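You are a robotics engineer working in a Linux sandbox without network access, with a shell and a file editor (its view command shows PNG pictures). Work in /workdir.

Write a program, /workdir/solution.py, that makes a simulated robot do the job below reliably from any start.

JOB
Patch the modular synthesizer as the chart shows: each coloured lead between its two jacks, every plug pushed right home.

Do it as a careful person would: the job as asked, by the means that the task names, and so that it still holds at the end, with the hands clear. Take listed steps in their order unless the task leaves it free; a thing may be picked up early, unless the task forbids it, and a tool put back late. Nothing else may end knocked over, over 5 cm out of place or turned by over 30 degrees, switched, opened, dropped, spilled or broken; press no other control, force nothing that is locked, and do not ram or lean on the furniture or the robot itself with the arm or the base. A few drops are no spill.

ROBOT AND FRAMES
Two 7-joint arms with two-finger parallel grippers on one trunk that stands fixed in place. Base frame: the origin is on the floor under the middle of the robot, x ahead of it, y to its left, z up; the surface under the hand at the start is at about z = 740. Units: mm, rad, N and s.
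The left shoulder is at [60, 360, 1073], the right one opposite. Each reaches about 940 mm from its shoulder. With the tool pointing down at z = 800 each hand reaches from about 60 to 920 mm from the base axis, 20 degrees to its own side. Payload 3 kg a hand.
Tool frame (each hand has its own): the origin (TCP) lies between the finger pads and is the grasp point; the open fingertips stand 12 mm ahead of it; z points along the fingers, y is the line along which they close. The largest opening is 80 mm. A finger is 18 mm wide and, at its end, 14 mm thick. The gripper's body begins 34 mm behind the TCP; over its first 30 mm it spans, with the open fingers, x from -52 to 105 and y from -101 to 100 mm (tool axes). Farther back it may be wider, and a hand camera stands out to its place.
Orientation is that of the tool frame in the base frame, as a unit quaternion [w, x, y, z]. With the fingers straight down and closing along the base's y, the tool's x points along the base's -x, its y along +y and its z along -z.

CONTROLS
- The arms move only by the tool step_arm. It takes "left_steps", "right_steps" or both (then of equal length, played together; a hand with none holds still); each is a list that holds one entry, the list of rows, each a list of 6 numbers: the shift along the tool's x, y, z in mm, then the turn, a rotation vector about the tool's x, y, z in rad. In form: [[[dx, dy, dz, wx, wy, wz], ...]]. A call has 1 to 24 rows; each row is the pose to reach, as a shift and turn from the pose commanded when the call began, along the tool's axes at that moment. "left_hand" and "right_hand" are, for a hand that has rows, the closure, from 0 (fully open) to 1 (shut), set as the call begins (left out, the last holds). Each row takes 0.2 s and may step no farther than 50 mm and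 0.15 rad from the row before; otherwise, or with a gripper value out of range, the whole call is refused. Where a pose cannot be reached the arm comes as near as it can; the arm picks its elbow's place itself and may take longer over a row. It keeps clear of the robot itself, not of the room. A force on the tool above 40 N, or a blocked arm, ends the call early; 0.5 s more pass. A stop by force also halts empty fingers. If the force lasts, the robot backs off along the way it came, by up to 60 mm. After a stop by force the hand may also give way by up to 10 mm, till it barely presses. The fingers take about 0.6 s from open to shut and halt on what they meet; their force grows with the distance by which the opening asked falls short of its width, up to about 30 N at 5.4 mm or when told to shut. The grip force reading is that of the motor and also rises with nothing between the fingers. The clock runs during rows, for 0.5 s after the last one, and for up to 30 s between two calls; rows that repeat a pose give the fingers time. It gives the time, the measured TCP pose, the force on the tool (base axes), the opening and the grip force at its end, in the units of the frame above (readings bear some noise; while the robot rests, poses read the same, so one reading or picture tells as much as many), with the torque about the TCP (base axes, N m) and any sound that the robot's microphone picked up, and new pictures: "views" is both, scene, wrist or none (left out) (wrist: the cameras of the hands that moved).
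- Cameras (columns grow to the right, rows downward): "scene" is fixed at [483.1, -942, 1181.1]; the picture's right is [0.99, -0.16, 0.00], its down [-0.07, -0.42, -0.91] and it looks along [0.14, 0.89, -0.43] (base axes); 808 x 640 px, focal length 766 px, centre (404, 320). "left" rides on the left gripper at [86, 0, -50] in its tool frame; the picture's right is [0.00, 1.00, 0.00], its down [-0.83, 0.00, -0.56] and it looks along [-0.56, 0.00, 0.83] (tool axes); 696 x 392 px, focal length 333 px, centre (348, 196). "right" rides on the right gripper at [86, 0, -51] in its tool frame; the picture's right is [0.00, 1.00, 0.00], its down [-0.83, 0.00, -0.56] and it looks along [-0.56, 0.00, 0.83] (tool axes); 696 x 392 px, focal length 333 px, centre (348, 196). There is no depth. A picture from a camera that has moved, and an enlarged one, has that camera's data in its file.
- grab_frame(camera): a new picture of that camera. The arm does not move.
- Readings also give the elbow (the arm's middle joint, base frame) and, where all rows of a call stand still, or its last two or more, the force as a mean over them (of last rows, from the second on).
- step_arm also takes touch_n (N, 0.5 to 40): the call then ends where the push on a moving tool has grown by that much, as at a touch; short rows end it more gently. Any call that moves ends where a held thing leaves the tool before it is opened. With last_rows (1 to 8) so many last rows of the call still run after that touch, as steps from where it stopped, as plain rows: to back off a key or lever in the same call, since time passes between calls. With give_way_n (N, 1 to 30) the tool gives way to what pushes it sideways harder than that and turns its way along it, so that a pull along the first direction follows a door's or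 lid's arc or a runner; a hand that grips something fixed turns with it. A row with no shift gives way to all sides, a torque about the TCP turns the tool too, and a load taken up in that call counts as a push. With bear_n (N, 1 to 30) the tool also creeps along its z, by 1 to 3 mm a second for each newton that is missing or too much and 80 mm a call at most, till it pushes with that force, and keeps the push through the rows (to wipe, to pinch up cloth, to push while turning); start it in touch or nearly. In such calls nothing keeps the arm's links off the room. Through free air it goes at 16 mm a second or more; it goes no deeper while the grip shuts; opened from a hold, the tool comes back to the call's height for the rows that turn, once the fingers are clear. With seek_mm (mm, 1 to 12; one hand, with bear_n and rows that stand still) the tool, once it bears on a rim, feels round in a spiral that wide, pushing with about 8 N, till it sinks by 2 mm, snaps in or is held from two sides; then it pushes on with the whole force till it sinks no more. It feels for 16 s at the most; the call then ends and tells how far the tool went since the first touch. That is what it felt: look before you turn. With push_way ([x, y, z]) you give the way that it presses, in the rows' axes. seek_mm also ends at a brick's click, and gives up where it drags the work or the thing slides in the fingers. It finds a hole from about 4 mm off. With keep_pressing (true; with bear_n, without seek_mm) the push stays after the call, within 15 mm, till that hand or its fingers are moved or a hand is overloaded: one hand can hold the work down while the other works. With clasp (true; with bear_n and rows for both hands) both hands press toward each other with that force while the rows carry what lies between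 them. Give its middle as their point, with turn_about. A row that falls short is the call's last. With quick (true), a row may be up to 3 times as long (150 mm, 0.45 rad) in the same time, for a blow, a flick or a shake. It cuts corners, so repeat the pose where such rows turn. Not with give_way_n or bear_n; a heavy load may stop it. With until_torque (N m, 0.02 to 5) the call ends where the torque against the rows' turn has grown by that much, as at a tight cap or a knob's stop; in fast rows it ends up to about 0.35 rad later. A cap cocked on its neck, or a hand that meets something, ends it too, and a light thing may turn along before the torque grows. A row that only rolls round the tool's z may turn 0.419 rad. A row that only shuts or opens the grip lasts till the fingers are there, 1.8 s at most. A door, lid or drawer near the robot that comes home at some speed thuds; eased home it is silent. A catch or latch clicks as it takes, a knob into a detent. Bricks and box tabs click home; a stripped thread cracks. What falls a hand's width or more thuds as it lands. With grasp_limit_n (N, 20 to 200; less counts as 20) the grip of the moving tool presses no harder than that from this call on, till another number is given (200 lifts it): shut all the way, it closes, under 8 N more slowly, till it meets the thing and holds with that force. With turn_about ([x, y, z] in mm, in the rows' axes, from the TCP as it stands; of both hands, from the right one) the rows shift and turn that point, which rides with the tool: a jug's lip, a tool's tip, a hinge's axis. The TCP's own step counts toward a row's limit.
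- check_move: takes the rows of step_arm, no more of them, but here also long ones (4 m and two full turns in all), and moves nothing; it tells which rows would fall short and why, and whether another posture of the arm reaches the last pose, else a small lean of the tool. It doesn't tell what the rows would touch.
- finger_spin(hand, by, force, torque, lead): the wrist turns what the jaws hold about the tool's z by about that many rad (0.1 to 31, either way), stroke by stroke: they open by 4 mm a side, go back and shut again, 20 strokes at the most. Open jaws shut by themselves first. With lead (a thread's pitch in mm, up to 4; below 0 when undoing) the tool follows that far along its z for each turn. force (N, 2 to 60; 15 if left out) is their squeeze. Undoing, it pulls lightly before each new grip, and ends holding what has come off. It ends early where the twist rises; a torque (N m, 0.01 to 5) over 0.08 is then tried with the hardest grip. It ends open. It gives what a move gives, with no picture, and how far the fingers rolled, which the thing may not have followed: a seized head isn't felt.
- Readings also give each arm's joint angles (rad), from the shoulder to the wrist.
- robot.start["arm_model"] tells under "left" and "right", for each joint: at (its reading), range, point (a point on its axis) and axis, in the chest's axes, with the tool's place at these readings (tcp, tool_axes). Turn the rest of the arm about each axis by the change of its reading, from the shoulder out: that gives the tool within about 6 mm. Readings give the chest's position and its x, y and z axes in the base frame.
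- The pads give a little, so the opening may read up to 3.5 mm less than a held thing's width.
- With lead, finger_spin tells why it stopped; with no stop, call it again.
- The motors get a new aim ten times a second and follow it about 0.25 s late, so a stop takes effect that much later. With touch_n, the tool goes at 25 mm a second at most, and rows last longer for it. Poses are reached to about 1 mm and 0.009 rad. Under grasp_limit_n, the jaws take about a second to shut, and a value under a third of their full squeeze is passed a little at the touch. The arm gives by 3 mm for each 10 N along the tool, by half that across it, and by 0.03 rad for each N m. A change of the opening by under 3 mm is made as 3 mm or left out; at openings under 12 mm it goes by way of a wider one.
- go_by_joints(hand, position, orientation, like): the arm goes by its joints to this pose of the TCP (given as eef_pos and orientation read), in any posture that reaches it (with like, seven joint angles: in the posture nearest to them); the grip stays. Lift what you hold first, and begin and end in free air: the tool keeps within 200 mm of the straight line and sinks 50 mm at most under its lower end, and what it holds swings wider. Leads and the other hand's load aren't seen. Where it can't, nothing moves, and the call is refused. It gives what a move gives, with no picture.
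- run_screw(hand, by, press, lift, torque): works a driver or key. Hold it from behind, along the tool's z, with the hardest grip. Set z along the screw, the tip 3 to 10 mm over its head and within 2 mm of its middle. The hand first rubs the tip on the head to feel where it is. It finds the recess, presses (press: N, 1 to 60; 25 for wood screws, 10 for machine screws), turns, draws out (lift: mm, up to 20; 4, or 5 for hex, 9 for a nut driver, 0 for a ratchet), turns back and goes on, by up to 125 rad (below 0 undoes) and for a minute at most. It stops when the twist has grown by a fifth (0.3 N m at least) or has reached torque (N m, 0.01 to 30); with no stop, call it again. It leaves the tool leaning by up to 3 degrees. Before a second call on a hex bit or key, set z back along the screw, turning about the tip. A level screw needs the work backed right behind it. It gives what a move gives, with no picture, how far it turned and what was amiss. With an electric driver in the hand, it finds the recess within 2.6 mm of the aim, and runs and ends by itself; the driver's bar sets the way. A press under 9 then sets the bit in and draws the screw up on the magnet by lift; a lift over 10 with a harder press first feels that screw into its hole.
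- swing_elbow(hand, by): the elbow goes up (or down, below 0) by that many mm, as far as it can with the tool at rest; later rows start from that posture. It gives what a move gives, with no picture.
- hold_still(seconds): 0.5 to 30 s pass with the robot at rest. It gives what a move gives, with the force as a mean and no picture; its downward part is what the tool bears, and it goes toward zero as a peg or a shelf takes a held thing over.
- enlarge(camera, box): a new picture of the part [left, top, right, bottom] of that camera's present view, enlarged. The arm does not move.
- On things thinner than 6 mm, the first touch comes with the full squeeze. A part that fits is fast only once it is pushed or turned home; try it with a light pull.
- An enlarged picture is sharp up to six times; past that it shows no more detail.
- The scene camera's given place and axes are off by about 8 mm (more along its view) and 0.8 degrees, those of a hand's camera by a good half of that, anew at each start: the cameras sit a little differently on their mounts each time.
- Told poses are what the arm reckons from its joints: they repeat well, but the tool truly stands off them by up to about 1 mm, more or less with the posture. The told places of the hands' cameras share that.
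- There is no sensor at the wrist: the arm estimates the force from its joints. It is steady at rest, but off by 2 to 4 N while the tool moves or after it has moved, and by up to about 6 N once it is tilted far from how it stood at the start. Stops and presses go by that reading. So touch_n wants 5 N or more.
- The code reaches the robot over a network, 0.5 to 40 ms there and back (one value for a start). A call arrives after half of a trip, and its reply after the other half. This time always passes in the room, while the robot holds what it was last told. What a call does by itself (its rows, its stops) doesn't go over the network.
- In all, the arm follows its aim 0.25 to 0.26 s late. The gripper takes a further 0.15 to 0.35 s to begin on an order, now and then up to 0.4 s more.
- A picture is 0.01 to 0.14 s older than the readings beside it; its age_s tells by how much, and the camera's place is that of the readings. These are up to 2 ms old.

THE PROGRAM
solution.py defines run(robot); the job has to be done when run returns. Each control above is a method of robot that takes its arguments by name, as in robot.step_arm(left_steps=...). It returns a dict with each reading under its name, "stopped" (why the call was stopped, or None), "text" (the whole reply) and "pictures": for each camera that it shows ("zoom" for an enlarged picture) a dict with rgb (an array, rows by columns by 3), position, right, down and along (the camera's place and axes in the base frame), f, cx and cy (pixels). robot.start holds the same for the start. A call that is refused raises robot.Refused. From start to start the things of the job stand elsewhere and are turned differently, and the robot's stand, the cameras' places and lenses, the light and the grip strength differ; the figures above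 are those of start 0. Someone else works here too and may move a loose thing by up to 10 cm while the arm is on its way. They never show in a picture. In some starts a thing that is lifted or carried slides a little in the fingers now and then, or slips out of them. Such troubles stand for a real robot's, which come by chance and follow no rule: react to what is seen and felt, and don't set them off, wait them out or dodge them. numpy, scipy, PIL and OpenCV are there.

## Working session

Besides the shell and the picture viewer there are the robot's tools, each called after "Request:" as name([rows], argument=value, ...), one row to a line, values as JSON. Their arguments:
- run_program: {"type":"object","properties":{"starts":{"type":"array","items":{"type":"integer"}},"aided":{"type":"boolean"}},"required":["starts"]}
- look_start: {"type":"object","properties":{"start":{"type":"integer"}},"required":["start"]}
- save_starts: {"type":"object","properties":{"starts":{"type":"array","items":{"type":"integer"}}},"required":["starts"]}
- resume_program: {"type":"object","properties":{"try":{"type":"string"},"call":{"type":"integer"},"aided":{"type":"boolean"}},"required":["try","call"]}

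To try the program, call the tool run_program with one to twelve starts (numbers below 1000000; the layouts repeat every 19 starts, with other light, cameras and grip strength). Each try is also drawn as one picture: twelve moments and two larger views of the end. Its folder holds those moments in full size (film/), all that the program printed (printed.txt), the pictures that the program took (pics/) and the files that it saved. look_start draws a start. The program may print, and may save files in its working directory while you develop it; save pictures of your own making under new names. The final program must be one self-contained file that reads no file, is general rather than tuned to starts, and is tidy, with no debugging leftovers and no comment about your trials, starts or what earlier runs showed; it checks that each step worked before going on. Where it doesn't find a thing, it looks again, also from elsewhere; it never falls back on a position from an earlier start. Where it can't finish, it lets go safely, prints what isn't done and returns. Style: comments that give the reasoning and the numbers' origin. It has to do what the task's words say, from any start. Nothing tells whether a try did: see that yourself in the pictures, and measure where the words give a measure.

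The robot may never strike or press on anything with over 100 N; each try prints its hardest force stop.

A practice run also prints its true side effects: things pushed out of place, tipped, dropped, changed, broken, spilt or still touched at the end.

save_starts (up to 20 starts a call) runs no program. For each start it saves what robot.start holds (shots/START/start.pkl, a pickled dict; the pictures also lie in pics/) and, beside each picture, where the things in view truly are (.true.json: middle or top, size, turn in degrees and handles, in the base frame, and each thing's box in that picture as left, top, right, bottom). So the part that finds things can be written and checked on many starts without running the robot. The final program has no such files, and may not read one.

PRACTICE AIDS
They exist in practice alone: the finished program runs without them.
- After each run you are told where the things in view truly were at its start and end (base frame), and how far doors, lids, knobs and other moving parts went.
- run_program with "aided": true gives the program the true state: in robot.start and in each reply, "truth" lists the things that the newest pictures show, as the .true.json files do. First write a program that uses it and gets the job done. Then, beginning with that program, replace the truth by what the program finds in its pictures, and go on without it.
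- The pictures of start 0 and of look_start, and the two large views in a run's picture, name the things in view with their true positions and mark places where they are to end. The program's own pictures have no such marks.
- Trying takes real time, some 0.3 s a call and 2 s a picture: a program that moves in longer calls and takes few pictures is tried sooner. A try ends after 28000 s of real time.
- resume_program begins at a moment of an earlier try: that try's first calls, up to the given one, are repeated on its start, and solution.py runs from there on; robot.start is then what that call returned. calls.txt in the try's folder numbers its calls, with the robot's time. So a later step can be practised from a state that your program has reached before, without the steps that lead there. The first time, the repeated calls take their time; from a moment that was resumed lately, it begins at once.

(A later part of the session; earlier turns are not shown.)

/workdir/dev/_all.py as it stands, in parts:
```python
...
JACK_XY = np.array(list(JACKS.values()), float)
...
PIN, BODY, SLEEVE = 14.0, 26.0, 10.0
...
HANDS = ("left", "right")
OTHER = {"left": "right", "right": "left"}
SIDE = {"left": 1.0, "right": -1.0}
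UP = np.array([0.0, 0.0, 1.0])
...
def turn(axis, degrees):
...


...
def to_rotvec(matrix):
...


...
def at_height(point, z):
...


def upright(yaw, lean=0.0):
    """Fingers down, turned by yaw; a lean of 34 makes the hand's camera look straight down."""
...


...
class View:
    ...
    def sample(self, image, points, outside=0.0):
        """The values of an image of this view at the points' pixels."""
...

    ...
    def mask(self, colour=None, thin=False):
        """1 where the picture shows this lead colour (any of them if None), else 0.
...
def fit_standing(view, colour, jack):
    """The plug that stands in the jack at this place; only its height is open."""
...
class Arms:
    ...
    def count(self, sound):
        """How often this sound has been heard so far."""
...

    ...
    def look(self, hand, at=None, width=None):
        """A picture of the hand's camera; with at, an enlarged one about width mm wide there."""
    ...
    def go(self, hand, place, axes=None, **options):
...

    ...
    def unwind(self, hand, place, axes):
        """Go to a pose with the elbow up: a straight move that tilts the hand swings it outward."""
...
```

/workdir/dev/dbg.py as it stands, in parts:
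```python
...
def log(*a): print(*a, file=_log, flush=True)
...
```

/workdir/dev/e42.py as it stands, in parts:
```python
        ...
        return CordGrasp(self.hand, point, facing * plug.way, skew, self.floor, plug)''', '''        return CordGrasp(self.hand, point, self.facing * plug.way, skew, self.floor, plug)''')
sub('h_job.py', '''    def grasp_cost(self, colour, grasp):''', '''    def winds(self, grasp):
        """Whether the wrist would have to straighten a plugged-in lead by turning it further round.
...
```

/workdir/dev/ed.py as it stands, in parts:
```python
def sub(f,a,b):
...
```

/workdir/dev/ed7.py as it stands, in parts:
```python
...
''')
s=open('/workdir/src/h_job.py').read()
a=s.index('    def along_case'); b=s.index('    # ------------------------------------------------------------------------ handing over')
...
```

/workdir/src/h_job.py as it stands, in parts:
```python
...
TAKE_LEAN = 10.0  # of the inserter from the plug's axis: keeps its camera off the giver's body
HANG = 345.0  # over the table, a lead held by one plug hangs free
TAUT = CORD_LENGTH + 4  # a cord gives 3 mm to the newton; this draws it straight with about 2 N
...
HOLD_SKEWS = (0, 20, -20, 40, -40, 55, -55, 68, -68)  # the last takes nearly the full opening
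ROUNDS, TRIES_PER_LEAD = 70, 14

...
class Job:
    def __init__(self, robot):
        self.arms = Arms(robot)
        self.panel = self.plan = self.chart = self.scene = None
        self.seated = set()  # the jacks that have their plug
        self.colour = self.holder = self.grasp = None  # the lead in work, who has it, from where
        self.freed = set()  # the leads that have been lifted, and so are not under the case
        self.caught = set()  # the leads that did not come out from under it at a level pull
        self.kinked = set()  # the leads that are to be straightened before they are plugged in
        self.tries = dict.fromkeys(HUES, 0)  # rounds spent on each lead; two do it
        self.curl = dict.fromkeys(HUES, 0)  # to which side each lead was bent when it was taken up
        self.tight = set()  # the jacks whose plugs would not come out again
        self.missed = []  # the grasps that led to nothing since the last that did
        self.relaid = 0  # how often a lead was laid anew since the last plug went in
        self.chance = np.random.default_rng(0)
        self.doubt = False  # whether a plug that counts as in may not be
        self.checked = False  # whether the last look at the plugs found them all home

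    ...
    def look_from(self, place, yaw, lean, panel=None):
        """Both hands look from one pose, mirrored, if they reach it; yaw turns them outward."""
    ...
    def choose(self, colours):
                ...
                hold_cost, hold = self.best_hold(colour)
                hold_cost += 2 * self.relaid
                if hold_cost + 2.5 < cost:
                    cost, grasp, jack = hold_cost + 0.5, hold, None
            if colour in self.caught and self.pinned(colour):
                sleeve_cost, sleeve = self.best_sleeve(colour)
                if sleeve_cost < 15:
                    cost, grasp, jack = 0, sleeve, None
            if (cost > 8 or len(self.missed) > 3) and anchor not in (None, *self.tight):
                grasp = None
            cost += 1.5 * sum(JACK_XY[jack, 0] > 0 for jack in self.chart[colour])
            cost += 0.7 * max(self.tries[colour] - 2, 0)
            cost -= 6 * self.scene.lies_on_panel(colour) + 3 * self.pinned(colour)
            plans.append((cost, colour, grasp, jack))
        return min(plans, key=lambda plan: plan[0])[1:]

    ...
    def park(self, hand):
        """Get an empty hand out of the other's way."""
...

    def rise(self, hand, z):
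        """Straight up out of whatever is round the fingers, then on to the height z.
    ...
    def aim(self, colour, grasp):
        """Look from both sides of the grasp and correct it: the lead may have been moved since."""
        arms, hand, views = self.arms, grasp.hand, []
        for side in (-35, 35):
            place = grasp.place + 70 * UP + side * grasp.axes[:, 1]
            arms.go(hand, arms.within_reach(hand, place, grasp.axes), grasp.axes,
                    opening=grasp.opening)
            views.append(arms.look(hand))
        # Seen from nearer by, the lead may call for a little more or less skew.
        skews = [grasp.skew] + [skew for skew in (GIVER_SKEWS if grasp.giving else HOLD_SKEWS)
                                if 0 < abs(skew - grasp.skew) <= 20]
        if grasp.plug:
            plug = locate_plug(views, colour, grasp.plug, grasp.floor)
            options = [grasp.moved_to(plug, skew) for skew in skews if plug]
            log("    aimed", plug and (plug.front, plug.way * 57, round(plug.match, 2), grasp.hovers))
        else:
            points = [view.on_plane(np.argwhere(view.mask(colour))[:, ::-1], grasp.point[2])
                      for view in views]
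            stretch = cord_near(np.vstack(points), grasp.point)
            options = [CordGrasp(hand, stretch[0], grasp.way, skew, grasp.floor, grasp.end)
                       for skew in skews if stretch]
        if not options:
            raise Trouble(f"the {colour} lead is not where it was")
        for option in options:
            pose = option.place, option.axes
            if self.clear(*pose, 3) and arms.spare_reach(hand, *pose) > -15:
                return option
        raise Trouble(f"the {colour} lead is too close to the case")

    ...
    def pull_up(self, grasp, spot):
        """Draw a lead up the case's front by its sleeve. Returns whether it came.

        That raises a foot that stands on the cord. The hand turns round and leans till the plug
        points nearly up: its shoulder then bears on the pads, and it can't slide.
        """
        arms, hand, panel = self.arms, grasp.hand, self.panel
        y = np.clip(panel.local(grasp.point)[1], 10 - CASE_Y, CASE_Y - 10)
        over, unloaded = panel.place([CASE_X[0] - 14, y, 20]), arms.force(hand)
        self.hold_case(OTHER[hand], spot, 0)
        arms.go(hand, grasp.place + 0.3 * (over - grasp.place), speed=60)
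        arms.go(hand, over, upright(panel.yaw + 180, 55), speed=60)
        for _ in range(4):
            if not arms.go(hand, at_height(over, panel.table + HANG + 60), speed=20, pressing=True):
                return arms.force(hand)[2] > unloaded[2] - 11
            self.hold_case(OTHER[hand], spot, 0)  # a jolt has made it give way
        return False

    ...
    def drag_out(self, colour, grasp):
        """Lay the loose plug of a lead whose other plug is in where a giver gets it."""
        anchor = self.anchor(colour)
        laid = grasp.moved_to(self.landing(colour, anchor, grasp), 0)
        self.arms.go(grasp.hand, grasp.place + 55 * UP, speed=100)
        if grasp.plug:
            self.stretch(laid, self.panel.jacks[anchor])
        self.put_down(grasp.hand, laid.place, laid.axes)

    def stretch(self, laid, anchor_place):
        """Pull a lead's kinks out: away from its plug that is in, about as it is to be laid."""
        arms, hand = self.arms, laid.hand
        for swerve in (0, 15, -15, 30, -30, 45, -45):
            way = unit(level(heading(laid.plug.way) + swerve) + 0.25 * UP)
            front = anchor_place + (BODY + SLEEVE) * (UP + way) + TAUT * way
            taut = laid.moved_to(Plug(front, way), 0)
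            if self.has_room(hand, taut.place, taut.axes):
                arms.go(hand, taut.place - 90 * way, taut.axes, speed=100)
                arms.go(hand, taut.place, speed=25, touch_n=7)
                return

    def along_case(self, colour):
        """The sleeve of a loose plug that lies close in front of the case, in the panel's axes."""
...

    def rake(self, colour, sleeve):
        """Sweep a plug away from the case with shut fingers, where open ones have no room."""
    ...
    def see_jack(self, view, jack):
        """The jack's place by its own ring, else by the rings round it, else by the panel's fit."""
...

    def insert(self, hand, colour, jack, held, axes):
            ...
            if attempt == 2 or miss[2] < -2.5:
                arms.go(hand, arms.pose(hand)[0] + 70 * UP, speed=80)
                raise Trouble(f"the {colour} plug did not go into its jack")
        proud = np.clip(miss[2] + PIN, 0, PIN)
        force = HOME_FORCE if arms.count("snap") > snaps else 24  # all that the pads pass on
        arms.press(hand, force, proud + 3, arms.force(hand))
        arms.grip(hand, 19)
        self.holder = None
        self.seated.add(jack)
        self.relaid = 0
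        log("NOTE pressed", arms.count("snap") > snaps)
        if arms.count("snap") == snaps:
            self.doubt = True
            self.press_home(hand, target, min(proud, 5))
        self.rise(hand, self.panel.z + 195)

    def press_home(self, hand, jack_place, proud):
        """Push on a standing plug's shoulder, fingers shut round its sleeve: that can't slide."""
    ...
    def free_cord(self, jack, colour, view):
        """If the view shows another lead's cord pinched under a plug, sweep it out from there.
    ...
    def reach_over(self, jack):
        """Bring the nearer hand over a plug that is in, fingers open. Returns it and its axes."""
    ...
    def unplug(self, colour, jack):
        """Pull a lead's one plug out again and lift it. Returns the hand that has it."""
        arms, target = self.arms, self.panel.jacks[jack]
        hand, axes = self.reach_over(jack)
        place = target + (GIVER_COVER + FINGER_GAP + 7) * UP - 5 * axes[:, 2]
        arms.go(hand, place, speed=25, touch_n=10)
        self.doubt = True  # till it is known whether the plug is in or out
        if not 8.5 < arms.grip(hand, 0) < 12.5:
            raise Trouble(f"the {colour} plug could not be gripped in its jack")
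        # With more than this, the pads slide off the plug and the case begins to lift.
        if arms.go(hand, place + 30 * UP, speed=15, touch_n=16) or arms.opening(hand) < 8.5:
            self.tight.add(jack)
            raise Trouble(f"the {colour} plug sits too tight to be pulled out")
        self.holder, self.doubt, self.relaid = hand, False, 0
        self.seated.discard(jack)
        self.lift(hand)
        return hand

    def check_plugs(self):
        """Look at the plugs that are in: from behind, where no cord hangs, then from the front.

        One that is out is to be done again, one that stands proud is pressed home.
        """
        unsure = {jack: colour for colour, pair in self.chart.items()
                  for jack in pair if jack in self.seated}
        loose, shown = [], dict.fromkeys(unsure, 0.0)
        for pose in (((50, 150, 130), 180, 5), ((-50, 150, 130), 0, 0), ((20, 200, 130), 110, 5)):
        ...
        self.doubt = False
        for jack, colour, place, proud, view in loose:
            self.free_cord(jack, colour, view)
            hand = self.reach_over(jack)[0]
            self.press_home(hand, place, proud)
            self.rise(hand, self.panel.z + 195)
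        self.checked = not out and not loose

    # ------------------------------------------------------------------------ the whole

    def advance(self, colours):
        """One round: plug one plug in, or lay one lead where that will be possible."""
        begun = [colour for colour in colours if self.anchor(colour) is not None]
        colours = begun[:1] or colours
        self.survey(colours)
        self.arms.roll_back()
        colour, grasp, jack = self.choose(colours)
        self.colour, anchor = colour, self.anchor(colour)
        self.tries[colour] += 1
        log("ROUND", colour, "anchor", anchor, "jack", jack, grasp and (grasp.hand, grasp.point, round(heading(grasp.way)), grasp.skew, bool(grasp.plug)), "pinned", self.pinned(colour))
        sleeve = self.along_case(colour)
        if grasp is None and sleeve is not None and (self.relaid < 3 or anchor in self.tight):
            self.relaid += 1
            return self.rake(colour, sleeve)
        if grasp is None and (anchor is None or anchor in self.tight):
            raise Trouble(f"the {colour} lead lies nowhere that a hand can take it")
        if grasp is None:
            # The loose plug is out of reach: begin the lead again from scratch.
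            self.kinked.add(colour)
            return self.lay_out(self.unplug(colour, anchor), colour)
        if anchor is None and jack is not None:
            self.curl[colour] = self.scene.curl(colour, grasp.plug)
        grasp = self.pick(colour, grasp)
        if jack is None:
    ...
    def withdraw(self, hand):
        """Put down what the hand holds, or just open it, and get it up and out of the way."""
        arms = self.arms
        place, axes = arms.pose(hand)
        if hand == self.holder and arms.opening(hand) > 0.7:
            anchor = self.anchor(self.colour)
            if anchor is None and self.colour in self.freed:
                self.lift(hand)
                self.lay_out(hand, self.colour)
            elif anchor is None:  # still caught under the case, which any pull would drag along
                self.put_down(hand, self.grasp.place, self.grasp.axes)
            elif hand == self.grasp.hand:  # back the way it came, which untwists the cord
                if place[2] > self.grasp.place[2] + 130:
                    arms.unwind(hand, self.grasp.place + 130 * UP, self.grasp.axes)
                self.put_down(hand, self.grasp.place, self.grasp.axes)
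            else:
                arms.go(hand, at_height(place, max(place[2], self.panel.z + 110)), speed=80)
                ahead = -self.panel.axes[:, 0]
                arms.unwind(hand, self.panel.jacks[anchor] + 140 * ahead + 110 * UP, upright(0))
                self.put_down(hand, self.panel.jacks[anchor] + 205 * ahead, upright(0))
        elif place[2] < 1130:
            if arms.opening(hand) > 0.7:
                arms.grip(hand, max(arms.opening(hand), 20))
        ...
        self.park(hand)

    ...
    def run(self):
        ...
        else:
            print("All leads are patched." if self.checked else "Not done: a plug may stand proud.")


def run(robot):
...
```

```bash
cd /workdir/dev; cat > e1.py <<'E'
from ed import *
f='h_job.py'
sub(f,"ROUNDS, TRIES_PER_LEAD = 70, 14","ROUNDS, TRIES_PER_LEAD, PRESSES_PER_PLUG = 80, 22, 4")
sub(f,"""        self.relaid = 0  # how often a lead was laid anew since the last plug went in
""","""        self.idle = 0  # the rounds since a plug last went in or was pulled out
        self.relaid = 0  # how many of them laid a lead anew
        self.pressed = []  # the jacks whose plugs were pressed again, once for each time
        self.proud = []  # the jacks whose plugs stood proud at the last look
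""")
sub(f,"self.checked = False  # whether the last look at the plugs found them all home","self.checked = False  # whether the last look at the plugs left nothing to be done")
sub(f,"""            if (cost > 8 or len(self.missed) > 3) and anchor not in (None, *self.tight):
                grasp = None
""","""            # The longer a second plug resists, the sooner it is raked out or its lead begun anew.
            if (anchor is not None and cost > max(8 - 1.2 * self.idle, 2.5)
                    and (anchor not in self.tight or self.along_case(colour) is not None)):
                grasp = None
""")
sub(f,"""        self.seated.add(jack)
        self.relaid = 0
""","""        self.seated.add(jack)
        self.idle = self.relaid = 0
""")
sub(f,"""        self.holder, self.doubt, self.relaid = hand, False, 0
""","""        self.holder, self.doubt, self.idle, self.relaid = hand, False, 0, 0
""")
sub(f,"""        self.tries[colour] += 1
""","""        self.tries[colour] += 1
        self.idle += 1
""")
sub(f,"""        sleeve = self.along_case(colour)
        if grasp is None and sleeve is not None and (self.relaid < 3 or anchor in self.tight):
            self.relaid += 1
            return self.rake(colour, sleeve)
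        if grasp is None and (anchor is None or anchor in self.tight):
""","""        sleeve, can_unplug = self.along_case(colour), anchor not in (None, *self.tight)
        if grasp is None and sleeve is not None and (self.idle <= 4 or not can_unplug):
            self.relaid += 1
            return self.rake(colour, sleeve)
        if grasp is None and not can_unplug:
""")
sub(f,"""                    arms.unwind(hand, self.grasp.place + 130 * UP, self.grasp.axes)
""","""                    arms.unwind(hand, self.grasp.place + 130 * UP, self.grasp.axes)
                    with contextlib.suppress(Trouble):  # the cord may have been folded up there
                        self.stretch(self.grasp, self.panel.jacks[anchor])
""")
sub(f,"""        arms, hand = self.arms, laid.hand
        for swerve in (0, 15, -15, 30, -30, 45, -45):
""","""        arms, hand = self.arms, laid.hand
        for swerve in (0, 15, -15, 30, -30, 45, -45) if laid.plug else ():
""")
sub(f,"""        if grasp.plug:
            self.stretch(laid, self.panel.jacks[anchor])
""","""        self.stretch(laid, self.panel.jacks[anchor])
""")
s=open('/workdir/src/h_job.py').read()
a=s.index("    def check_plugs(self):"); b=s.index("    # ------------------------------------------------------------------------ the whole")
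s=s[:a]+'''    def see_plugs(self):
        """Look at the plugs that are in: from behind, where no cord hangs, then from the front.

        Returns the jacks that are empty, and {jack: [(height, colour, place, view), ...]}.
        """
        unsure = {jack: colour for colour, pair in self.chart.items()
                  for jack in pair if jack in self.seated}
        sights, empty = {}, set(unsure)
        for pose in (((50, 150, 130), 180, 5), ((-50, 150, 130), 0, 0), ((20, 200, 130), 110, 5)):
            for view in self.look_from(*pose, self.panel) if unsure else ():
                for jack in [jack for jack in unsure if SIDE[view.hand] * JACK_XY[jack, 1] > -30]:
                    colour, place = unsure[jack], self.see_jack(view, jack)
                    close = self.arms.look(view.hand, place + 15 * UP, 90)
                    plug = fit_standing(close, colour, place)
                    axis = place + np.arange(4.0, BODY)[:, None] * UP
                    log("    check", jack, colour, round(plug.match, 2), plug.front - place, round(close.sample(close.mask(colour), axis).mean(), 2))
                    if plug.match > 0.6 or close.sample(close.mask(colour), axis).mean() > 0.4:
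                        empty.discard(jack)
                    if plug.match > 0.6:
                        height = plug.front[2] - self.panel.z
                        # An error in the jack's place reads as height, and from the other side as
                        # depth: a plug that seems proud although pressed gets a second look.
                        if height < PROUD or jack in sights or jack not in self.pressed:
                            del unsure[jack]
                        sights.setdefault(jack, []).append((height, colour, place, close))
        return empty, sights

    def check_plugs(self):
        """A plug that is out is to be done again, and one that stands proud is pressed home."""
        empty, sights = self.see_plugs()
        self.seated -= empty
        self.doubt = False
        self.proud = [jack for jack in sights if np.mean([row[0] for row in sights[jack]]) > PROUD]
        loose = [jack for jack in self.proud if self.pressed.count(jack) < PRESSES_PER_PLUG]
        for jack in loose:
            height, colour, place, view = sights[jack][0]
            self.pressed.append(jack)
            self.free_cord(jack, colour, view)
            hand = self.reach_over(jack)[0]
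            self.press_home(hand, place, height)
            self.rise(hand, self.panel.z + 195)
        self.checked = not empty and not loose

'''+s[b:]
open('/workdir/src/h_job.py','w').write(s)
sub(f,"""HANG = 345.0""","""PROUD = 2.0  # a plug that is home reads within this of the panel
HANG = 345.0""")
sub(f,"""        else:
            print("All leads are patched." if self.checked else "Not done: a plug may stand proud.")
""","""        elif self.proud or not self.checked:
            print("Not done: a plug may stand proud.")
        else:
            print("All leads are patched.")
""")
E
cat ed.py; python3 e1.py; cd ..; diff dev/src_044/h_job.py src/h_job.py | grep -c '^[<>]'
cat > dev/x12.py <<'E'
def _run(robot):
    """pull_up's turn in free air, with and without a waypoint"""
    job = Job(robot); arms = job.arms
    arms.wall = 560
    for hand in HANDS:
        s = SIDE[hand]
        job.park(OTHER[hand])
        for (gx, gy, way, ox, oy) in ((512, 325, 160, 620, 250), (548, 352, 149, 620, 250), (518, 256, 181, 620, 250), (450, 220, 200, 540, 200), (470, 100, 170, 560, 120), (580, 265, 175, 640, 265)):
            for mode in (0, 1):
                g = np.array([gx, s * gy, 764.0]); over = np.array([ox, s * oy, 812.0])
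                axes = upright(s * (way - 180))
                try:
                    job.park(hand)
                    arms.go(hand, g + 190 * UP, axes); arms.go(hand, g + 8 * UP, speed=150)
                    q0 = np.array(arms.state[hand + "_joint angles"])
                    arms.go(hand, g + 0.3 * (over - g), speed=60)
                    if mode: arms.go(hand, g + 0.65 * (over - g), turn("y", -25) @ upright(-90 * s, 25), speed=60)
                    q1 = np.array(arms.state[hand + "_joint angles"])
                    arms.go(hand, over, upright(180, 55), speed=60)
                    err = np.degrees(np.linalg.norm(to_rotvec(arms.pose(hand)[1].T @ upright(180, 55))))
                    log("RES", hand, gx, gy, mode, "ok", round(err), q0, q1, np.array(arms.state[hand + "_joint angles"]))
                except Trouble as t:
                    log("RES", hand, gx, gy, mode, "FAIL", q0, np.array(arms.state[hand + "_joint angles"]), t)
                try:
                    arms.go(hand, at_height(arms.pose(hand)[0], 1050), speed=200)
                except Trouble: pass
E
dev/build.sh dbg x12
```

```text
def sub(f,a,b):
    f='/workdir/src/'+f; s=open(f).read(); assert s.count(a)==1,(f,a,s.count(a)); open(f,'w').write(s.replace(a,b))
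def between(f,a,b,new):
    f='/workdir/src/'+f; s=open(f).read(); assert s.count(a)==1,(a,s.count(a)); i=s.index(a); j=s.index(b,i) if b else len(s); open(f,'w').write(s[:i]+new+s[j:])
74
2152 solution.py
```

Request:
run_program(starts=[10])

```text
start 10: the program ran to its end; ended at 470 s after 169 calls; force stops 0; side effects: none; picture: runs/045_start10/film.png
truly, at the start (base frame, mm): blue patch lead middle [749.0, 422.0, 743.0]; blue plug middle [662.0, 472.0, 746.0], turned 71.0 degrees; blue plug middle [649.0, 436.0, 746.0], turned 71.0 degrees; yellow patch lead middle [613.0, 264.0, 743.0]; yellow plug middle [513.0, 254.0, 746.0], turned 106.0 degrees; yellow plug middle [523.0, 218.0, 746.0], turned 106.0 degrees; purple patch lead middle [825.0, 284.0, 743.0]; purple plug middle [725.0, 285.0, 746.0], turned 100.0 degrees; purple plug middle [731.0, 247.0, 746.0], turned 100.0 degrees; green patch lead middle [639.0, -207.0, 743.0]; green plug middle [541.0, -228.0, 746.0], turned 113.0 degrees; green plug middle [556.0, -263.0, 746.0], turned 113.0 degrees; orange patch lead middle [867.0, -380.0, 743.0]; orange plug middle [779.0, -333.0, 746.0], turned 73.0 degrees; orange plug middle [768.0, -370.0, 746.0], turned 73.0 degrees; red patch lead middle [770.0, -418.0, 743.0]
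truly, at the end (base frame, mm): blue patch lead middle [749.0, 422.0, 743.0]; blue plug middle [662.0, 472.0, 746.0], turned 71.0 degrees; blue plug middle [649.0, 436.0, 746.0], turned 71.0 degrees; yellow patch lead middle [613.0, 264.0, 743.0]; yellow plug middle [513.0, 254.0, 746.0], turned 106.0 degrees; yellow plug middle [523.0, 218.0, 746.0], turned 106.0 degrees; purple patch lead middle [825.0, 284.0, 743.0]; purple plug middle [725.0, 285.0, 746.0], turned 100.0 degrees; purple plug middle [731.0, 247.0, 746.0], turned 100.0 degrees; green patch lead middle [639.0, -207.0, 743.0]; green plug middle [541.0, -228.0, 746.0], turned 113.0 degrees; green plug middle [556.0, -263.0, 746.0], turned 113.0 degrees; orange patch lead middle [867.0, -380.0, 743.0]; orange plug middle [779.0, -333.0, 746.0], turned 73.0 degrees; orange plug middle [768.0, -370.0, 746.0], turned 73.0 degrees; red patch lead middle [770.0, -418.0, 743.0]
seated 0
```

```bash
cd /workdir; grep RES runs/045_start10/log.txt | sed 's/  */ /g'
```

```text
RES left 512 325 0 FAIL [-0.2 0.4 0.2 2.5 -0.3 0.3 -0. ] [ 0.7 0.6 -0.4 2.5 -0. -0.6 -1.9] the left hand fell short of its goal
RES left 512 325 1 ok 0 [-0.2 0.4 0.2 2.5 -0.3 0.2 -0. ] [ 0.4 0.5 -0.2 2.3 -1.4 0.4 0. ] [ 0.4 0.5 -0.2 2.2 -2.8 0.5 -0. ]
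RES left 548 352 0 FAIL [-0.2 0.5 0.2 2.4 -0.3 0.3 -0.3] [ 0.6 0.6 -0.4 2.5 0. -0.6 -2. ] the left hand fell short of its goal
RES left 548 352 1 ok 0 [-0.2 0.5 0.2 2.4 -0.2 0.3 -0.4] [ 0.5 0.5 -0.4 2.3 -1.3 0.4 -0. ] [ 0.5 0.5 -0.3 2.2 -2.9 0.5 0. ]
RES left 518 256 0 ok 0 [-0.1 0.4 0.3 2.4 -0.4 0.3 0.6] [-0.2 0.5 0.3 2.4 -0.4 0.4 0.5] [ 0.4 0.5 -0.1 2.2 -2.8 0.5 -0.1]
RES left 518 256 1 ok 0 [-0.2 0.4 0.3 2.4 -0.5 0.3 0.6] [ 0.2 0.5 0. 2.2 -1.4 0.6 0.1] [ 0.2 0.5 0. 2.2 -2.8 0.6 -0.2]
RES left 450 220 0 ok 0 [-0.1 0.4 0.4 2.6 -0.6 0.2 1.2] [-0.2 0.4 0.4 2.5 -0.6 0.3 1.1] [ 0.4 0.4 -0. 2.5 -2.6 0.7 -0.2]
RES left 450 220 1 ok 0 [-0.2 0.4 0.4 2.6 -0.6 0.2 1.2] [ 0.1 0.4 0.3 2.4 -1.4 0.7 0.2] [ 0.2 0.4 0.2 2.5 -2.6 0.7 -0.3]
RES left 470 100 0 ok 0 [ 0.1 0.5 0.4 2.4 -0.6 0.4 0.8] [ 0. 0.5 0.4 2.3 -0.5 0.4 0.7] [ 0.5 0.4 0. 2.3 -2.4 0.6 -0.3]
RES left 470 100 1 ok 0 [ 0.1 0.5 0.4 2.4 -0.6 0.4 0.8] [ 0.3 0.5 0.3 2.2 -1.3 0.8 0.2] [ 0.4 0.4 0.2 2.3 -2.4 0.7 -0.4]
RES left 580 265 0 ok 0 [-0.1 0.5 0.3 2.2 -0.4 0.4 0.4] [-0.2 0.6 0.3 2.2 -0.4 0.4 0.4] [ 0.2 0.5 -0. 2.2 -2.9 0.5 -0.1]
RES left 580 265 1 ok 0 [-0.1 0.5 0.3 2.3 -0.4 0.4 0.4] [ 0.2 0.5 -0. 2.2 -1.3 0.5 -0. ] [ 0.2 0.5 -0. 2.2 -2.9 0.5 -0.1]
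RES right 512 325 0 FAIL [-0.2 0.4 0.2 2.5 -0.4 0.3 0. ] [ 0.6 0.6 -0.4 2.5 -0. -0.6 -1.9] the right hand fell short of its goal
RES right 512 325 1 ok 0 [-0.2 0.4 0.2 2.5 -0.4 0.3 0. ] [ 0.4 0.5 -0.2 2.3 -1.4 0.5 0.1] [ 0.4 0.5 -0.1 2.2 -2.8 0.5 -0.1]
RES right 548 352 0 FAIL [-0.3 0.5 0.2 2.4 -0.3 0.3 -0.3] [ 0.5 0.6 -0.3 2.5 0. -0.6 -2.1] the right hand fell short of its goal
RES right 548 352 1 ok 0 [-0.3 0.5 0.2 2.4 -0.3 0.3 -0.3] [ 0.4 0.5 -0.3 2.3 -1.4 0.4 0. ] [ 0.4 0.5 -0.2 2.2 -2.8 0.5 -0. ]
RES right 518 256 0 ok 0 [-0.2 0.5 0.3 2.4 -0.5 0.3 0.6] [-0.2 0.5 0.4 2.3 -0.5 0.4 0.6] [ 0.2 0.5 -0. 2.2 -2.8 0.5 -0.2]
RES right 518 256 1 ok 0 [-0.2 0.5 0.3 2.4 -0.5 0.3 0.6] [ 0.1 0.5 0.1 2.2 -1.4 0.6 0.1] [ 0.1 0.5 0.1 2.2 -2.8 0.6 -0.2]
RES right 450 220 0 ok 1 [-0.2 0.4 0.4 2.6 -0.7 0.2 1.2] [-0.2 0.4 0.5 2.5 -0.6 0.3 1.1] [ 0.3 0.4 0.1 2.5 -2.6 0.7 -0.2]
RES right 450 220 1 ok 0 [-0.2 0.4 0.4 2.6 -0.7 0.2 1.2] [ 0.1 0.4 0.3 2.4 -1.5 0.7 0.2] [ 0.1 0.4 0.2 2.5 -2.6 0.7 -0.3]
RES right 470 100 0 ok 0 [-0. 0.5 0.5 2.4 -0.6 0.4 0.8] [-0. 0.5 0.5 2.3 -0.6 0.4 0.8] [ 0.4 0.4 0.1 2.3 -2.4 0.7 -0.4]
RES right 470 100 1 ok 0 [ 0. 0.5 0.5 2.4 -0.6 0.4 0.8] [ 0.2 0.5 0.4 2.2 -1.3 0.8 0.2] [ 0.3 0.5 0.2 2.3 -2.4 0.7 -0.4]
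RES right 580 265 0 ok 0 [-0.2 0.5 0.3 2.2 -0.4 0.4 0.4] [-0.2 0.6 0.3 2.2 -0.4 0.4 0.4] [ 0.2 0.5 -0. 2.2 -2.9 0.5 -0.1]
RES right 580 265 1 ok 0 [-0.2 0.5 0.3 2.2 -0.4 0.4 0.4] [ 0.2 0.5 0. 2.2 -1.4 0.5 -0. ] [ 0.1 0.5 0. 2.2 -2.8 0.5 -0.2]
```

```bash
cd /workdir/dev; cat > e2.py <<'E'
from ed import *
f='h_job.py'
sub(f,"""        arms.go(hand, over, upright(panel.yaw + 180, 55), speed=60)
""","""        # Leaning outward on the way takes the wrist round its straight position, not through it.
        halfway = turn("y", -25) @ upright(panel.yaw - 90 * SIDE[hand], 25)
        arms.go(hand, grasp.place + 0.65 * (over - grasp.place), halfway, speed=60)
        arms.go(hand, over, upright(panel.yaw + 180, 55), speed=60)
""")
E
python3 e2.py; cd ..; dev/build.sh; awk 'length>100' solution.py; cat src/b_view.py src/c_panel.py
```

```text
2042 solution.py


# ---------------------------------------------------------------------------- pictures

class View:
    """A picture of a hand's camera, with the camera's place corrected by its mounting error."""

    def __init__(self, picture, hand, tool, mount, gain, solids=()):
        self.rgb = np.asarray(picture["rgb"]).astype(np.float32) / np.float32(gain)
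        self.f = picture["f"]
        self.centre = np.array([picture["cx"], picture["cy"]]) - 0.5  # in array indices
        self.told_place = np.array(picture["position"], float)
        self.told_axes = np.array([picture[k] for k in ("right", "down", "along")], float).T
        self.hand, self.tool, self.solids = hand, tool, solids
        self.remount(mount)
        self._colours = None

    def remount(self, mount):
        """mount: the camera's shift (mm) and turn (rad) from its told place, in tool axes."""
        axes = self.tool[1]
        self.place = self.told_place + axes @ mount[:3]
        self.axes = from_rotvec(axes @ mount[3:]) @ self.told_axes

    def project(self, points):
        local = (np.asarray(points, float) - self.place) @ self.axes
        return self.centre + self.f * local[..., :2] / np.maximum(local[..., 2:], 1.0)

    def ray(self, pixels):
        local = (np.asarray(pixels, float) - self.centre) / self.f
        return np.concatenate([local, np.ones_like(local[..., :1])], -1) @ self.axes.T

    def on_plane(self, pixels, z):
        ray = self.ray(pixels)
        return self.place + ray * (z - self.place[2]) / np.minimum(ray[..., 2:], -1e-3)

    def inside(self, points, margin=0):
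        pixels = self.project(points)
        return np.all((pixels >= margin) & (pixels < np.array(self.rgb.shape[1::-1]) - margin), -1)

    def shows(self, points):
        """Which points are in the picture and not behind one of the solids (the hands)."""
        shown = self.inside(points, 3)
        for place, axes, low, high in self.solids:
            eye = (self.place - place) @ axes
            way = (points - place) @ axes - eye
            way = np.where(np.abs(way) < 1e-6, 1e-6, way)
            near, far = np.sort([(low - eye) / way, (high - eye) / way], axis=0)
            shown &= np.maximum(near.max(-1), 0.1) > np.minimum(far.min(-1), 1.0)
        return shown

    def sample(self, image, points, outside=0.0):
        """The values of an image of this view at the points' pixels."""
        pixels = np.clip(self.project(points), -9, 9999).astype(np.float32)
        rows = pixels if pixels.ndim == 3 else pixels.reshape(-1, 1, 2)
        values = cv2.remap(image, rows, None, cv2.INTER_LINEAR, borderValue=float(outside))
        return values.reshape(pixels.shape[:-1])

    def brightness(self):
        return np.log(self.rgb.mean(2) + 8.0)

    def mask(self, colour=None, thin=False):
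        """1 where the picture shows this lead colour (any of them if None), else 0.

        From afar a cord is 3 pixels wide, and blur takes a third of its colour; thin allows for it.
        """
        if self._colours is None:
            rgb = cv2.GaussianBlur(self.rgb, (0, 0), 0.6)
            hue = cv2.cvtColor(rgb, cv2.COLOR_RGB2HSV)[..., 0]
            off = np.abs(wrap(hue[..., None] - np.float32(list(HUES.values()))))
            # Leads are 0.5 to 0.85 saturated; half of that marks their edge. The 12 keeps the
            # grain of dark parts from passing as colour. Wood is as warm as a faint cord.
            strength = np.ptp(rgb, axis=2) / (rgb.max(2) + 12.0) * (off.min(2) < 25)
            nearest = off.argmin(2)
            self._colours = [np.where(strength > np.float32(needed)[nearest], nearest, -1)
                             for needed in ((0.42, 0.45, 0.42, 0.27, 0.33, 0.25),
                                            (0.38, 0.42, 0.38, 0.18, 0.24, 0.18))]
        colours = self._colours[thin]
        return np.float32(colours >= 0 if colour is None else colours == list(HUES).index(colour))


def white_balance(rgb):
    """Table and panel fill most of a picture from above, and they are nearly grey."""
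    pixels = np.asarray(rgb, float).reshape(-1, 3)
    pixels = pixels[pixels.mean(1) >= np.median(pixels.mean(1))]
    return np.median(pixels / np.maximum(pixels.mean(1, keepdims=True), 1.0), axis=0)


def grid(x_range, y_range, z, step=1.0):
    x, y = np.meshgrid(np.arange(*x_range, step), np.arange(*y_range, step), indexing="ij")
    return np.stack([x, y, np.full_like(x, z, float)], -1)


def circle(count):
    angles = np.arange(count) * 2 * np.pi / count
    return np.stack([np.cos(angles), np.sin(angles), np.zeros(count)], -1)


# ---------------------------------------------------------------------------- the panel

class Panel:
    """Where the synthesizer stands: the middle of its front row of jacks, and its yaw."""

    def __init__(self, origin, yaw):
        self.origin, self.yaw = np.array(origin, float), float(yaw)
        self.axes = turn("z", yaw)
        self.z = self.origin[2]
        self.table = self.z - CASE_HEIGHT
        self.jacks = self.origin + JACK_XY @ self.axes[:, :2].T

    def local(self, points):
        return (np.asarray(points, float) - self.origin) @ self.axes

    def place(self, local):
        return self.origin + np.asarray(local, float) @ self.axes.T

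    def distance(self, points):
        """How far points are from the case, seen from above; below 0 inside it."""
        local = self.local(points)
        x = np.maximum(CASE_X[0] - local[..., 0], local[..., 0] - CASE_X[1])
        y = np.abs(local[..., 1]) - CASE_Y
        return np.hypot(np.maximum(x, 0), np.maximum(y, 0)) + np.minimum(np.maximum(x, y), 0)

    def floor(self, point):
        """The height of the top under a point."""
        return self.z if point[2] > self.z and self.distance(point) < 0 else self.table

    def in_work_area(self, points):
        """Which points are over the table, but not behind the case, where the chart stands."""
        local = self.local(points)
        behind = (local[..., 0] > CASE_X[1] + 20) & (np.abs(local[..., 1]) < CASE_Y + 20)
        return ~behind & (np.abs(points[..., 0] - 600) < 400) & (np.abs(points[..., 1]) < 570)


def find_rings(view, z, x_range, y_range):
    """The places on the plane z that are dark in a ring and brighter all round it."""
    points = grid(x_range, y_range, z)
    plan = cv2.GaussianBlur(view.sample(view.brightness(), points), (0, 0), 0.7)

    def shifted(offset):
        move = np.float32([[1, 0, -offset[1]], [0, 1, -offset[0]]])
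        return cv2.warpAffine(plan, move, plan.shape[::-1])

    steps = [shifted(way * (RING_RADIUS + 1.8)) - shifted(way * (RING_RADIUS - 1.6))
             for way in circle(10)]
    score = np.sort(steps, axis=0)[2] * view.inside(points, 8)  # a label may spoil two ways
    return points[(score > 0.07) & (score >= cv2.dilate(score, np.ones((13, 13))))]


def fit_ring(view, guess, share=0.7):
    """The middle of the ring near guess, from at least that share of its outer edge, or None."""
    ways, radii = circle(48), np.arange(3.6, 9.0, 0.1)
    brightness, coloured = view.brightness(), view.mask()
    middle = np.array(guess, float)
    for _ in range(3):
        points = middle + ways[:, None] * radii[:, None]
        rise = cv2.GaussianBlur(view.sample(brightness, points), (15, 1), 2.5)
        rise = rise[:, 8:] - rise[:, :-8]
        edge = radii[4:-4][rise.argmax(1)]
        seen = (rise.max(1) > 0.08) & (view.sample(coloured, points, 1).max(1) < 0.5)
        if seen.mean() < share:
            return None
        edges = (middle + ways * edge[:, None])[seen, :2]
        fit = least_squares(
            lambda c: np.append(np.linalg.norm(edges - c[:2], axis=1) - c[2], c[2] - RING_RADIUS),
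            [*middle[:2], RING_RADIUS], loss="cauchy", f_scale=0.2)
        middle[:2] = fit.x[:2]
    round_enough = (np.abs(fit.fun[:-1]) < 0.45).sum() >= share * len(ways)
    # Blur makes a dark ring look up to a millimetre smaller.
    return middle if round_enough and -1.6 < fit.x[2] - RING_RADIUS < 0.7 else None


def match_panel(rings, z):
    """The panel whose jacks lie on most of the rings, or None if too few do."""
    needed = 11  # shifted along itself, the pattern matches 9 jacks at the most
    if len(rings) < needed:
        return None
    tree, best = cKDTree(rings[:, :2]), (0.0, None)
    for yaw in np.arange(-60.0, 60.0, 0.75):
        pattern = JACK_XY @ turn("z", yaw)[:2, :2].T
        origins = (rings[:, None, :2] - pattern).reshape(-1, 2)
        misses = tree.query(origins[:, None] + pattern, distance_upper_bound=9.0)[0]
        scores = np.maximum(1 - (misses / 9.0) ** 2, 0).sum(1)
        if scores.max() > best[0]:
            best = (scores.max(), Panel([*origins[scores.argmax()], z], yaw))
    matched = (tree.query(best[1].jacks[:, :2])[0] < 9.0).sum()
    return best[1] if matched >= needed else None


def sight_jacks(view, panel):
    """The jacks that a view shows near their expected places, as (indices, pixels)."""
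    low, high = panel.jacks.min(0) - 30, panel.jacks.max(0) + 30
    rings = find_rings(view, panel.z, (low[0], high[0]), (low[1], high[1]))
    misses, indices = cKDTree(panel.jacks).query(rings)
    fits = [(i, fit_ring(view, ring)) for ring, miss, i in zip(rings, misses, indices) if miss < 15]
    fits = [(i, view.project(ring)) for i, ring in fits if ring is not None]
    return [i for i, _ in fits], np.array([pixel for _, pixel in fits])


def calibrate(views, panel):
    """Fit the panel's place and both cameras' mounting errors to the rings in all the views.

    Each view may also stand off by the arm's own error. The task gives the sizes: about 4 mm and
    0.5 degrees for a mount, under 1 mm for an arm. Returns the panel, the mounts and the misfit.
    """
    sights = [(view, *sight_jacks(view, panel)) for view in views]
    sights = [sight for sight in sights if len(sight[1]) >= 3]
    if min(sum(sight[0].hand == hand for sight in sights) for hand in HANDS) < 3:
        raise Trouble("a camera sees too little of the panel")
    mount_size = np.repeat([4.0, np.radians(0.5)], 3)
    arm_size = np.repeat([0.4, np.radians(0.05)], 3)

    def unpack(x):
        mounts = dict(zip(HANDS, x[4:16].reshape(2, 6) * mount_size))
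        return Panel(panel.origin + x[:3], panel.yaw + x[3]), mounts

    def misses(x):
        fitted, mounts = unpack(x)
        result = []
        for (view, index, pixels), own in zip(sights, x[16:].reshape(-1, 6)):
            view.remount(mounts[view.hand] + own * arm_size)
            result.append((view.project(fitted.jacks[index]) - pixels).ravel() * 333 / view.f)
        return np.concatenate(result)

    x = np.zeros(16 + 6 * len(sights))
    for scale in (20.0, 0.5):  # first in plain squares, then deaf to a misread ring
        x = least_squares(lambda x: np.append(np.arcsinh(misses(x) / scale) * scale / 0.15, x[4:]),
                          x).x
    misfit = np.median(np.abs(misses(x)))
    fitted, mounts = unpack(x)
    for view in views:
        view.remount(mounts[view.hand])
    return fitted, mounts, misfit


def panel_plan(views, panel, margin=0):
    """The panel's fine detail in its own axes, at 2 mm a pixel, without leads and hands."""
    wider = np.array([-margin, margin])
    points = panel.place(grid(CASE_X + wider, (-CASE_Y, CASE_Y) + wider, 0, 2.0))
    total, count = 0.0, 0.0
    for view in views:
        plan = view.sample(cv2.GaussianBlur(view.brightness(), (0, 0), 1.0), points)
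        shown = view.shows(points) & (view.sample(view.mask(), points) < 0.1)
        shown = cv2.erode(np.float32(shown), np.ones((5, 5)))
        total += np.clip(plan - cv2.GaussianBlur(plan, (0, 0), 2.0), -0.15, 0.15) * shown
        count += shown
    return total / np.maximum(count, 1)


def track_panel(views, panel, known):
    """Where the panel is now, found by sliding its known plan over the views.

    It may have gone 130 mm and turned 30 degrees: the task says that things are moved by up to 100.
    """
    reach, rim = 65, 30  # pixels; the rim gives the plan room to turn
    seen, known = panel_plan(views, panel, 2 * (reach + rim)), np.pad(known, rim)
    pivot = (rim + CASE_Y / 2, rim - CASE_X[0] / 2)
    yaws = np.arange(-60, 61) / 2
    turned = [cv2.warpAffine(known, cv2.getRotationMatrix2D(pivot, yaw, 1), known.shape[::-1])
              for yaw in yaws]
    scores = np.array([cv2.matchTemplate(seen, plan, cv2.TM_CCORR) for plan in turned])
    scores /= (known ** 2).sum()
    # A score is the share of the plan that is seen again; chance alone gives a few hundredths.
    unmoved = scores[59:62, reach - 1:reach + 2, reach - 1:reach + 2].max()
    if scores.max() < max(0.08, 1.4 * unmoved):
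        return panel
    yaw, *shift = np.unravel_index(scores.argmax(), scores.shape)
    return Panel(panel.place([*2 * np.subtract(shift, reach), 0]), panel.yaw + yaws[yaw])
```

```bash
cd /workdir; cat src/d_chart.py src/e_plug.py
```

```text
# ---------------------------------------------------------------------------- the chart

def find_dots(views):
    """The round coloured spots in views from one place, as (leftward, upward) slopes of their
    rays and their colours."""
    ahead = views[0].axes[:, 2]
    left = unit(np.cross(UP, ahead))
    frame = np.stack([left, np.cross(ahead, left), ahead], 1)
    dots, colours = [], []
    for view in views:
        mask = np.uint8(view.mask())
        depth = cv2.GaussianBlur(cv2.distanceTransform(mask, cv2.DIST_L2, 5), (0, 0), 1.0)
        peaks = (depth > 2.8) & (depth < 20) & (depth >= cv2.dilate(depth, np.ones((9, 9))))
        for row, column in np.argwhere(peaks):
            rays = view.ray([column, row] + circle(24)[:, :2] * (2 * depth[row, column] + 2))
            if view.sample(view.mask(), view.place + 100 * rays, 1).mean() > 0.45:
                continue  # a bar or a patch, not a dot with a thin line at it
            ray = view.ray([column, row]) @ frame
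            dot = ray[:2] / ray[2]
            if all(np.linalg.norm(dot - other) > 0.008 for other in dots):
                core = np.s_[row - 2:row + 3, column - 2:column + 3]
                dots.append(dot)
                colours.append(max(HUES, key=lambda colour: view.mask(colour)[core].sum()))
    return np.array(dots), colours


def read_chart(views):
    """The chart's diagram is a drawing of the panel with a coloured dot on each jack in use.

    Three neighbouring dots taken for three neighbouring jacks give a trial map from the picture to
    the panel, which is then grown into a homography. Returns {colour: (jack, jack)}, or None.
    """
    dots, colours = find_dots(views)
    if len(dots) < 6:
        return None
    jack_tree = cKDTree(JACK_XY)
    jack_triples = JACK_XY[[(i, *pair) for i, near in enumerate(jack_tree.query(JACK_XY, 7)[1])
                            for pair in itertools.permutations(near[1:], 2)]]
    dots_h = np.column_stack([dots, np.ones(len(dots))])
    trials = []
    for i, near in enumerate(cKDTree(dots).query(dots, 4)[1]):
        for pair in itertools.combinations(near[1:], 2):
            maps = np.linalg.pinv(dots_h[[i, *pair]]) @ jack_triples
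            # The pattern is the same upside down: up has to be the back row and left the left.
            maps = maps[(maps[:, 1, 0] > 500 / 3) & (maps[:, 0, 1] > 500 / 3)
                        & (np.linalg.det(maps[:, :2]) < 0)]
            placed = dots_h @ maps
            trials += zip((jack_tree.query(placed)[0] < 10).sum(1), placed)
    best = {}
    for _, placed in sorted(trials, key=lambda trial: -trial[0])[:60]:
        for tolerance in (10, 12, 10, 8, 4):
            misses, jacks = jack_tree.query(placed)
            near = misses < tolerance
            homography = None
            if near.sum() >= 6:
                homography = cv2.findHomography(dots[near], JACK_XY[jacks[near]])[0]
            if homography is None:
                break
            placed = cv2.perspectiveTransform(dots[None], homography)[0]
        else:
            found = {int(jacks[i]): colours[i] for i in np.flatnonzero(near)}
            best = max(best, found, key=len)
    chart = {colour: tuple(jack for jack in sorted(best) if best[jack] == colour)
             for colour in HUES if colour in best.values()}
    return chart if len(best) >= 6 and all(len(pair) == 2 for pair in chart.values()) else None


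# ---------------------------------------------------------------------------- plugs

class Plug:
    """A plug's pose: the middle of its body's front face and the way its pin points."""

    def __init__(self, front, way, match=1.0):
        self.front, self.way, self.match = np.array(front, float), unit(way), match

    @property
    def tip(self):
        return self.front + PIN * self.way

    @property
    def middle(self):
        return self.front - BODY / 2 * self.way

    def seen_from(self, tool):
        return Plug((self.front - tool[0]) @ tool[1], self.way @ tool[1], self.match)

    def carried_by(self, tool):
        return Plug(tool[0] + tool[1] @ self.front, tool[1] @ self.way, self.match)


def outline(eye, plug):
    """Points on a plug's coloured outline as seen from eye, and their outward normals.

    The pin is bare metal and hardly shows against table or panel, so it is left out.
    """
    sight = unit(plug.middle - eye)
    side = unit(np.cross(plug.way, sight))
    ahead = unit(plug.way - (plug.way @ sight) * sight)
    rim = np.cross(plug.way, side)
    rim *= np.sign(rim @ ahead + 1e-9)
    slant = abs(plug.way @ sight)
    rings = [(back, BODY_RADIUS) for back in np.arange(1.5, BODY - 1, 1.5)]
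    hidden = 1.5 + 4.0 * slant / np.sqrt(1.001 - slant ** 2)  # of the sleeve, by the body's edge
    rings += [(BODY + back, 3.7 - 0.13 * back) for back in np.arange(hidden, SLEEVE - 0.9, 1.5)]
    points = [plug.front - back * plug.way + sign * radius * side
              for back, radius in rings for sign in (-1, 1)]
    normals = [sign * side for _ in rings for sign in (-1, 1)]
    for share in (0.1, 0.3, 0.45, 0.55, 0.65, 0.75, 0.82):
        rest = np.sqrt(1 - share ** 2)
        for sign in (-1, 1):
            spoke = BODY_RADIUS * (sign * share * side + rest * rim)
            normal = unit(sign * share * slant * side + rest * ahead)
            if share > 0.4 or plug.way @ sight > 0:  # else the pin is in front of the rim
                points.append(plug.front + spoke)
                normals.append(normal)
            if share > 0.7:  # the shoulder, beside the sleeve
                points.append(plug.front - BODY * plug.way - spoke)
                normals.append(-normal)
    return np.array(points), np.array(normals)


def find_edges(view, colour, points, normals, reach):
    """How far along each normal (mm) the colour ends, nearest to the point; NaN if it doesn't."""
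    pixel = np.linalg.norm(points[0] - view.place) / view.f
    step = pixel / 2
    offsets = np.arange(-np.ceil(reach / step) - 8, np.ceil(reach / step) + 9) * step
    lines = points[:, None] + normals[:, None] * offsets[:, None]
    inside = cv2.blur(view.sample(view.mask(colour), lines), (5, 1))
    ends = (inside[:, :-1] >= 0.5) & (inside[:, 1:] < 0.5) & (np.abs(offsets[1:]) <= reach + pixel)
    end = np.where(ends, np.abs(offsets[1:]), np.inf).argmin(1)
    # The mask's border moves with blur and shade; the steepest change beside it does not.
    channels = [view.sample(np.ascontiguousarray(view.rgb[..., k]), lines) for k in range(3)]
    change = cv2.GaussianBlur(np.linalg.norm(np.diff(channels, axis=2), axis=0), (7, 1), 1.5)
    beside = np.abs(np.arange(change.shape[1]) - end[:, None]) <= 3
    weight = np.where(beside, change, 0) ** 4 + beside * 1e-9
    found = weight @ (offsets[1:] - step / 2) / weight.sum(1)
    return np.where(ends.any(1), found, np.nan)


def fit_plug(views, colour, guess, doubts, reach=4.0):
    """Fit a plug to its outline in the views, starting from guess.

    doubts(plug) gives what else is known about it, as errors in standard deviations. The result's
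    match is the share of the outline in sight that lies on an edge of the colour.
    """
    across = np.linalg.svd(guess.way[None])[2][1:]

    def posed(x):
        return Plug(guess.front + x[:3], guess.way + x[3:5] / 20 @ across)

    x, match = np.zeros(5), 0.0
    for reach in (reach, reach, reach / 2, reach / 2, 1.0, 0.7):
        plug, edges, in_sight = posed(x), [], 0
        for view in views:
            points, normals = outline(view.place, plug)
            shown = view.shows(points + normals)
            in_sight += shown.sum()
            offsets = find_edges(view, colour, points, normals, reach)
            used = shown & np.isfinite(offsets)
            arms = points[used] - plug.front
            edges.append((arms, normals[used], offsets[used]))
        arms, normals, offsets = (np.concatenate(part) for part in zip(*edges))
        if len(offsets) < 8:
            return Plug(guess.front, guess.way, 0.0)

        def misses(x):
            moved = posed(x)
            swing = np.cross(plug.way, moved.way)
            shifts = moved.front - plug.front + np.cross(swing, arms)
            return (shifts * normals).sum(1) - offsets

        scale = max(reach / 3, 0.2)
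        # The last term holds a plug whose ends are out of sight, and so could slide for ever.
        x = least_squares(lambda x: np.concatenate(
            [np.arctan(misses(x) / scale) * scale / 0.3, doubts(posed(x)), x / 30]), x).x
        match = (np.abs(misses(x)) < 0.6).sum() / max(in_sight, 1)
    return Plug(posed(x).front, posed(x).way, match)


def lying_at(z):
    """What is known of a plug that lies on a top at z: it may have one end on a cord."""
    return lambda plug: [(plug.front[2] - z - BODY_RADIUS) / 1.5, plug.way[2] / 0.06]


def fit_standing(view, colour, jack):
    """The plug that stands in the jack at this place; only its height is open."""
    def doubts(plug):
        return [*(plug.front - jack) / [0.3, 0.3, 20.0], *plug.way[:2] / 0.03]

    return max((fit_plug([view], colour, Plug(jack + proud * UP, -UP), doubts, 3.0)
                for proud in (0, 4, 8)), key=lambda plug: plug.match)


def find_plugs(view, colour, z):
    """The plugs of this colour that lie on a top at z, the best match first."""
    corners = view.on_plane([[0, 0], [695, 0], [0, 391], [695, 391]], z)
    low, high = np.clip([corners.min(0), corners.max(0)], [200, -620, z], [1000, 620, z])
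    if min(high[:2] - low[:2]) < 30:
        return []
    points = grid((low[0], high[0]), (low[1], high[1]), z + BODY_RADIUS)
    mask = view.mask(colour)
    thick = cv2.blur(view.sample(mask, points), (7, 7))
    count, labels = cv2.connectedComponents(np.uint8(thick > 0.85))
    plugs = []
    for label in range(1, count):
        blob = points[labels == label]
        if not 8 < len(blob) < 900:
            continue
        shifts = grid((-9, 10), (-9, 10), 0, 1.5).reshape(-1, 1, 3)
        best = (0.0, None)
        for angle in range(0, 360, 8):
            plug = Plug(blob.mean(0) + BODY / 2 * level(angle), level(angle))
            edge, normals = outline(view.place, plug)
            cord = plug.front - np.arange(BODY, BODY + SLEEVE + 6, 2.0)[:, None] * plug.way
            step = (view.sample(mask, edge - 1.8 * normals + shifts)
                    * (1 - view.sample(mask, edge + 1.8 * normals + shifts))).mean(1)
            scores = step * (0.4 + 0.6 * view.sample(mask, cord + shifts).mean(1))
            if scores.max() > best[0]:
                best = (scores.max(), Plug(plug.front + shifts[scores.argmax(), 0], plug.way))
        if best[0] > 0.55:
            plug = fit_plug([view], colour, best[1], lying_at(z), 2.0)
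            plugs.append(Plug(plug.front, plug.way, best[0]))
    return sorted(plugs, key=lambda plug: -plug.match)


def locate_plug(views, colour, expected, floor):
    """The plug that is about where expected, from two views side by side; None if there is none.

    Mostly it lies flat on the floor, but a curled cord can tip it or hold it up in the air.
    """
    def anyhow(plug):
        return [(plug.front[2] - floor - BODY_RADIUS) / 20, plug.way[2] / 0.5]

    best = (0.45, None)
    for height, view in itertools.product((0, 12, 24, 36, 48), views):
        for guess in find_plugs(view, colour, floor + height):
            off = np.linalg.norm((guess.front - expected.front)[:2])
            if off > 20 + height or guess.way @ expected.way < 0.5:
                continue
            tipped = [Plug(guess.front, guess.way + slope * UP) for slope in (0, -0.35, 0.35, -0.8)]
            # A free fit can bend to the pictures, so it has to match better than a flat one.
            fits = [(0.1, fit_plug(views, colour, plug, anyhow)) for plug in tipped]
            if height == 0:
                fits.append((0.0, fit_plug(views, colour, guess, lying_at(floor), 2.0)))
            for handicap, plug in fits:
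                score = plug.match - handicap - off / 200
                if plug.front[2] > floor and score > best[0]:
                    best = (score, plug)
        if best[0] > 0.7:
            break
    return best[1]
```

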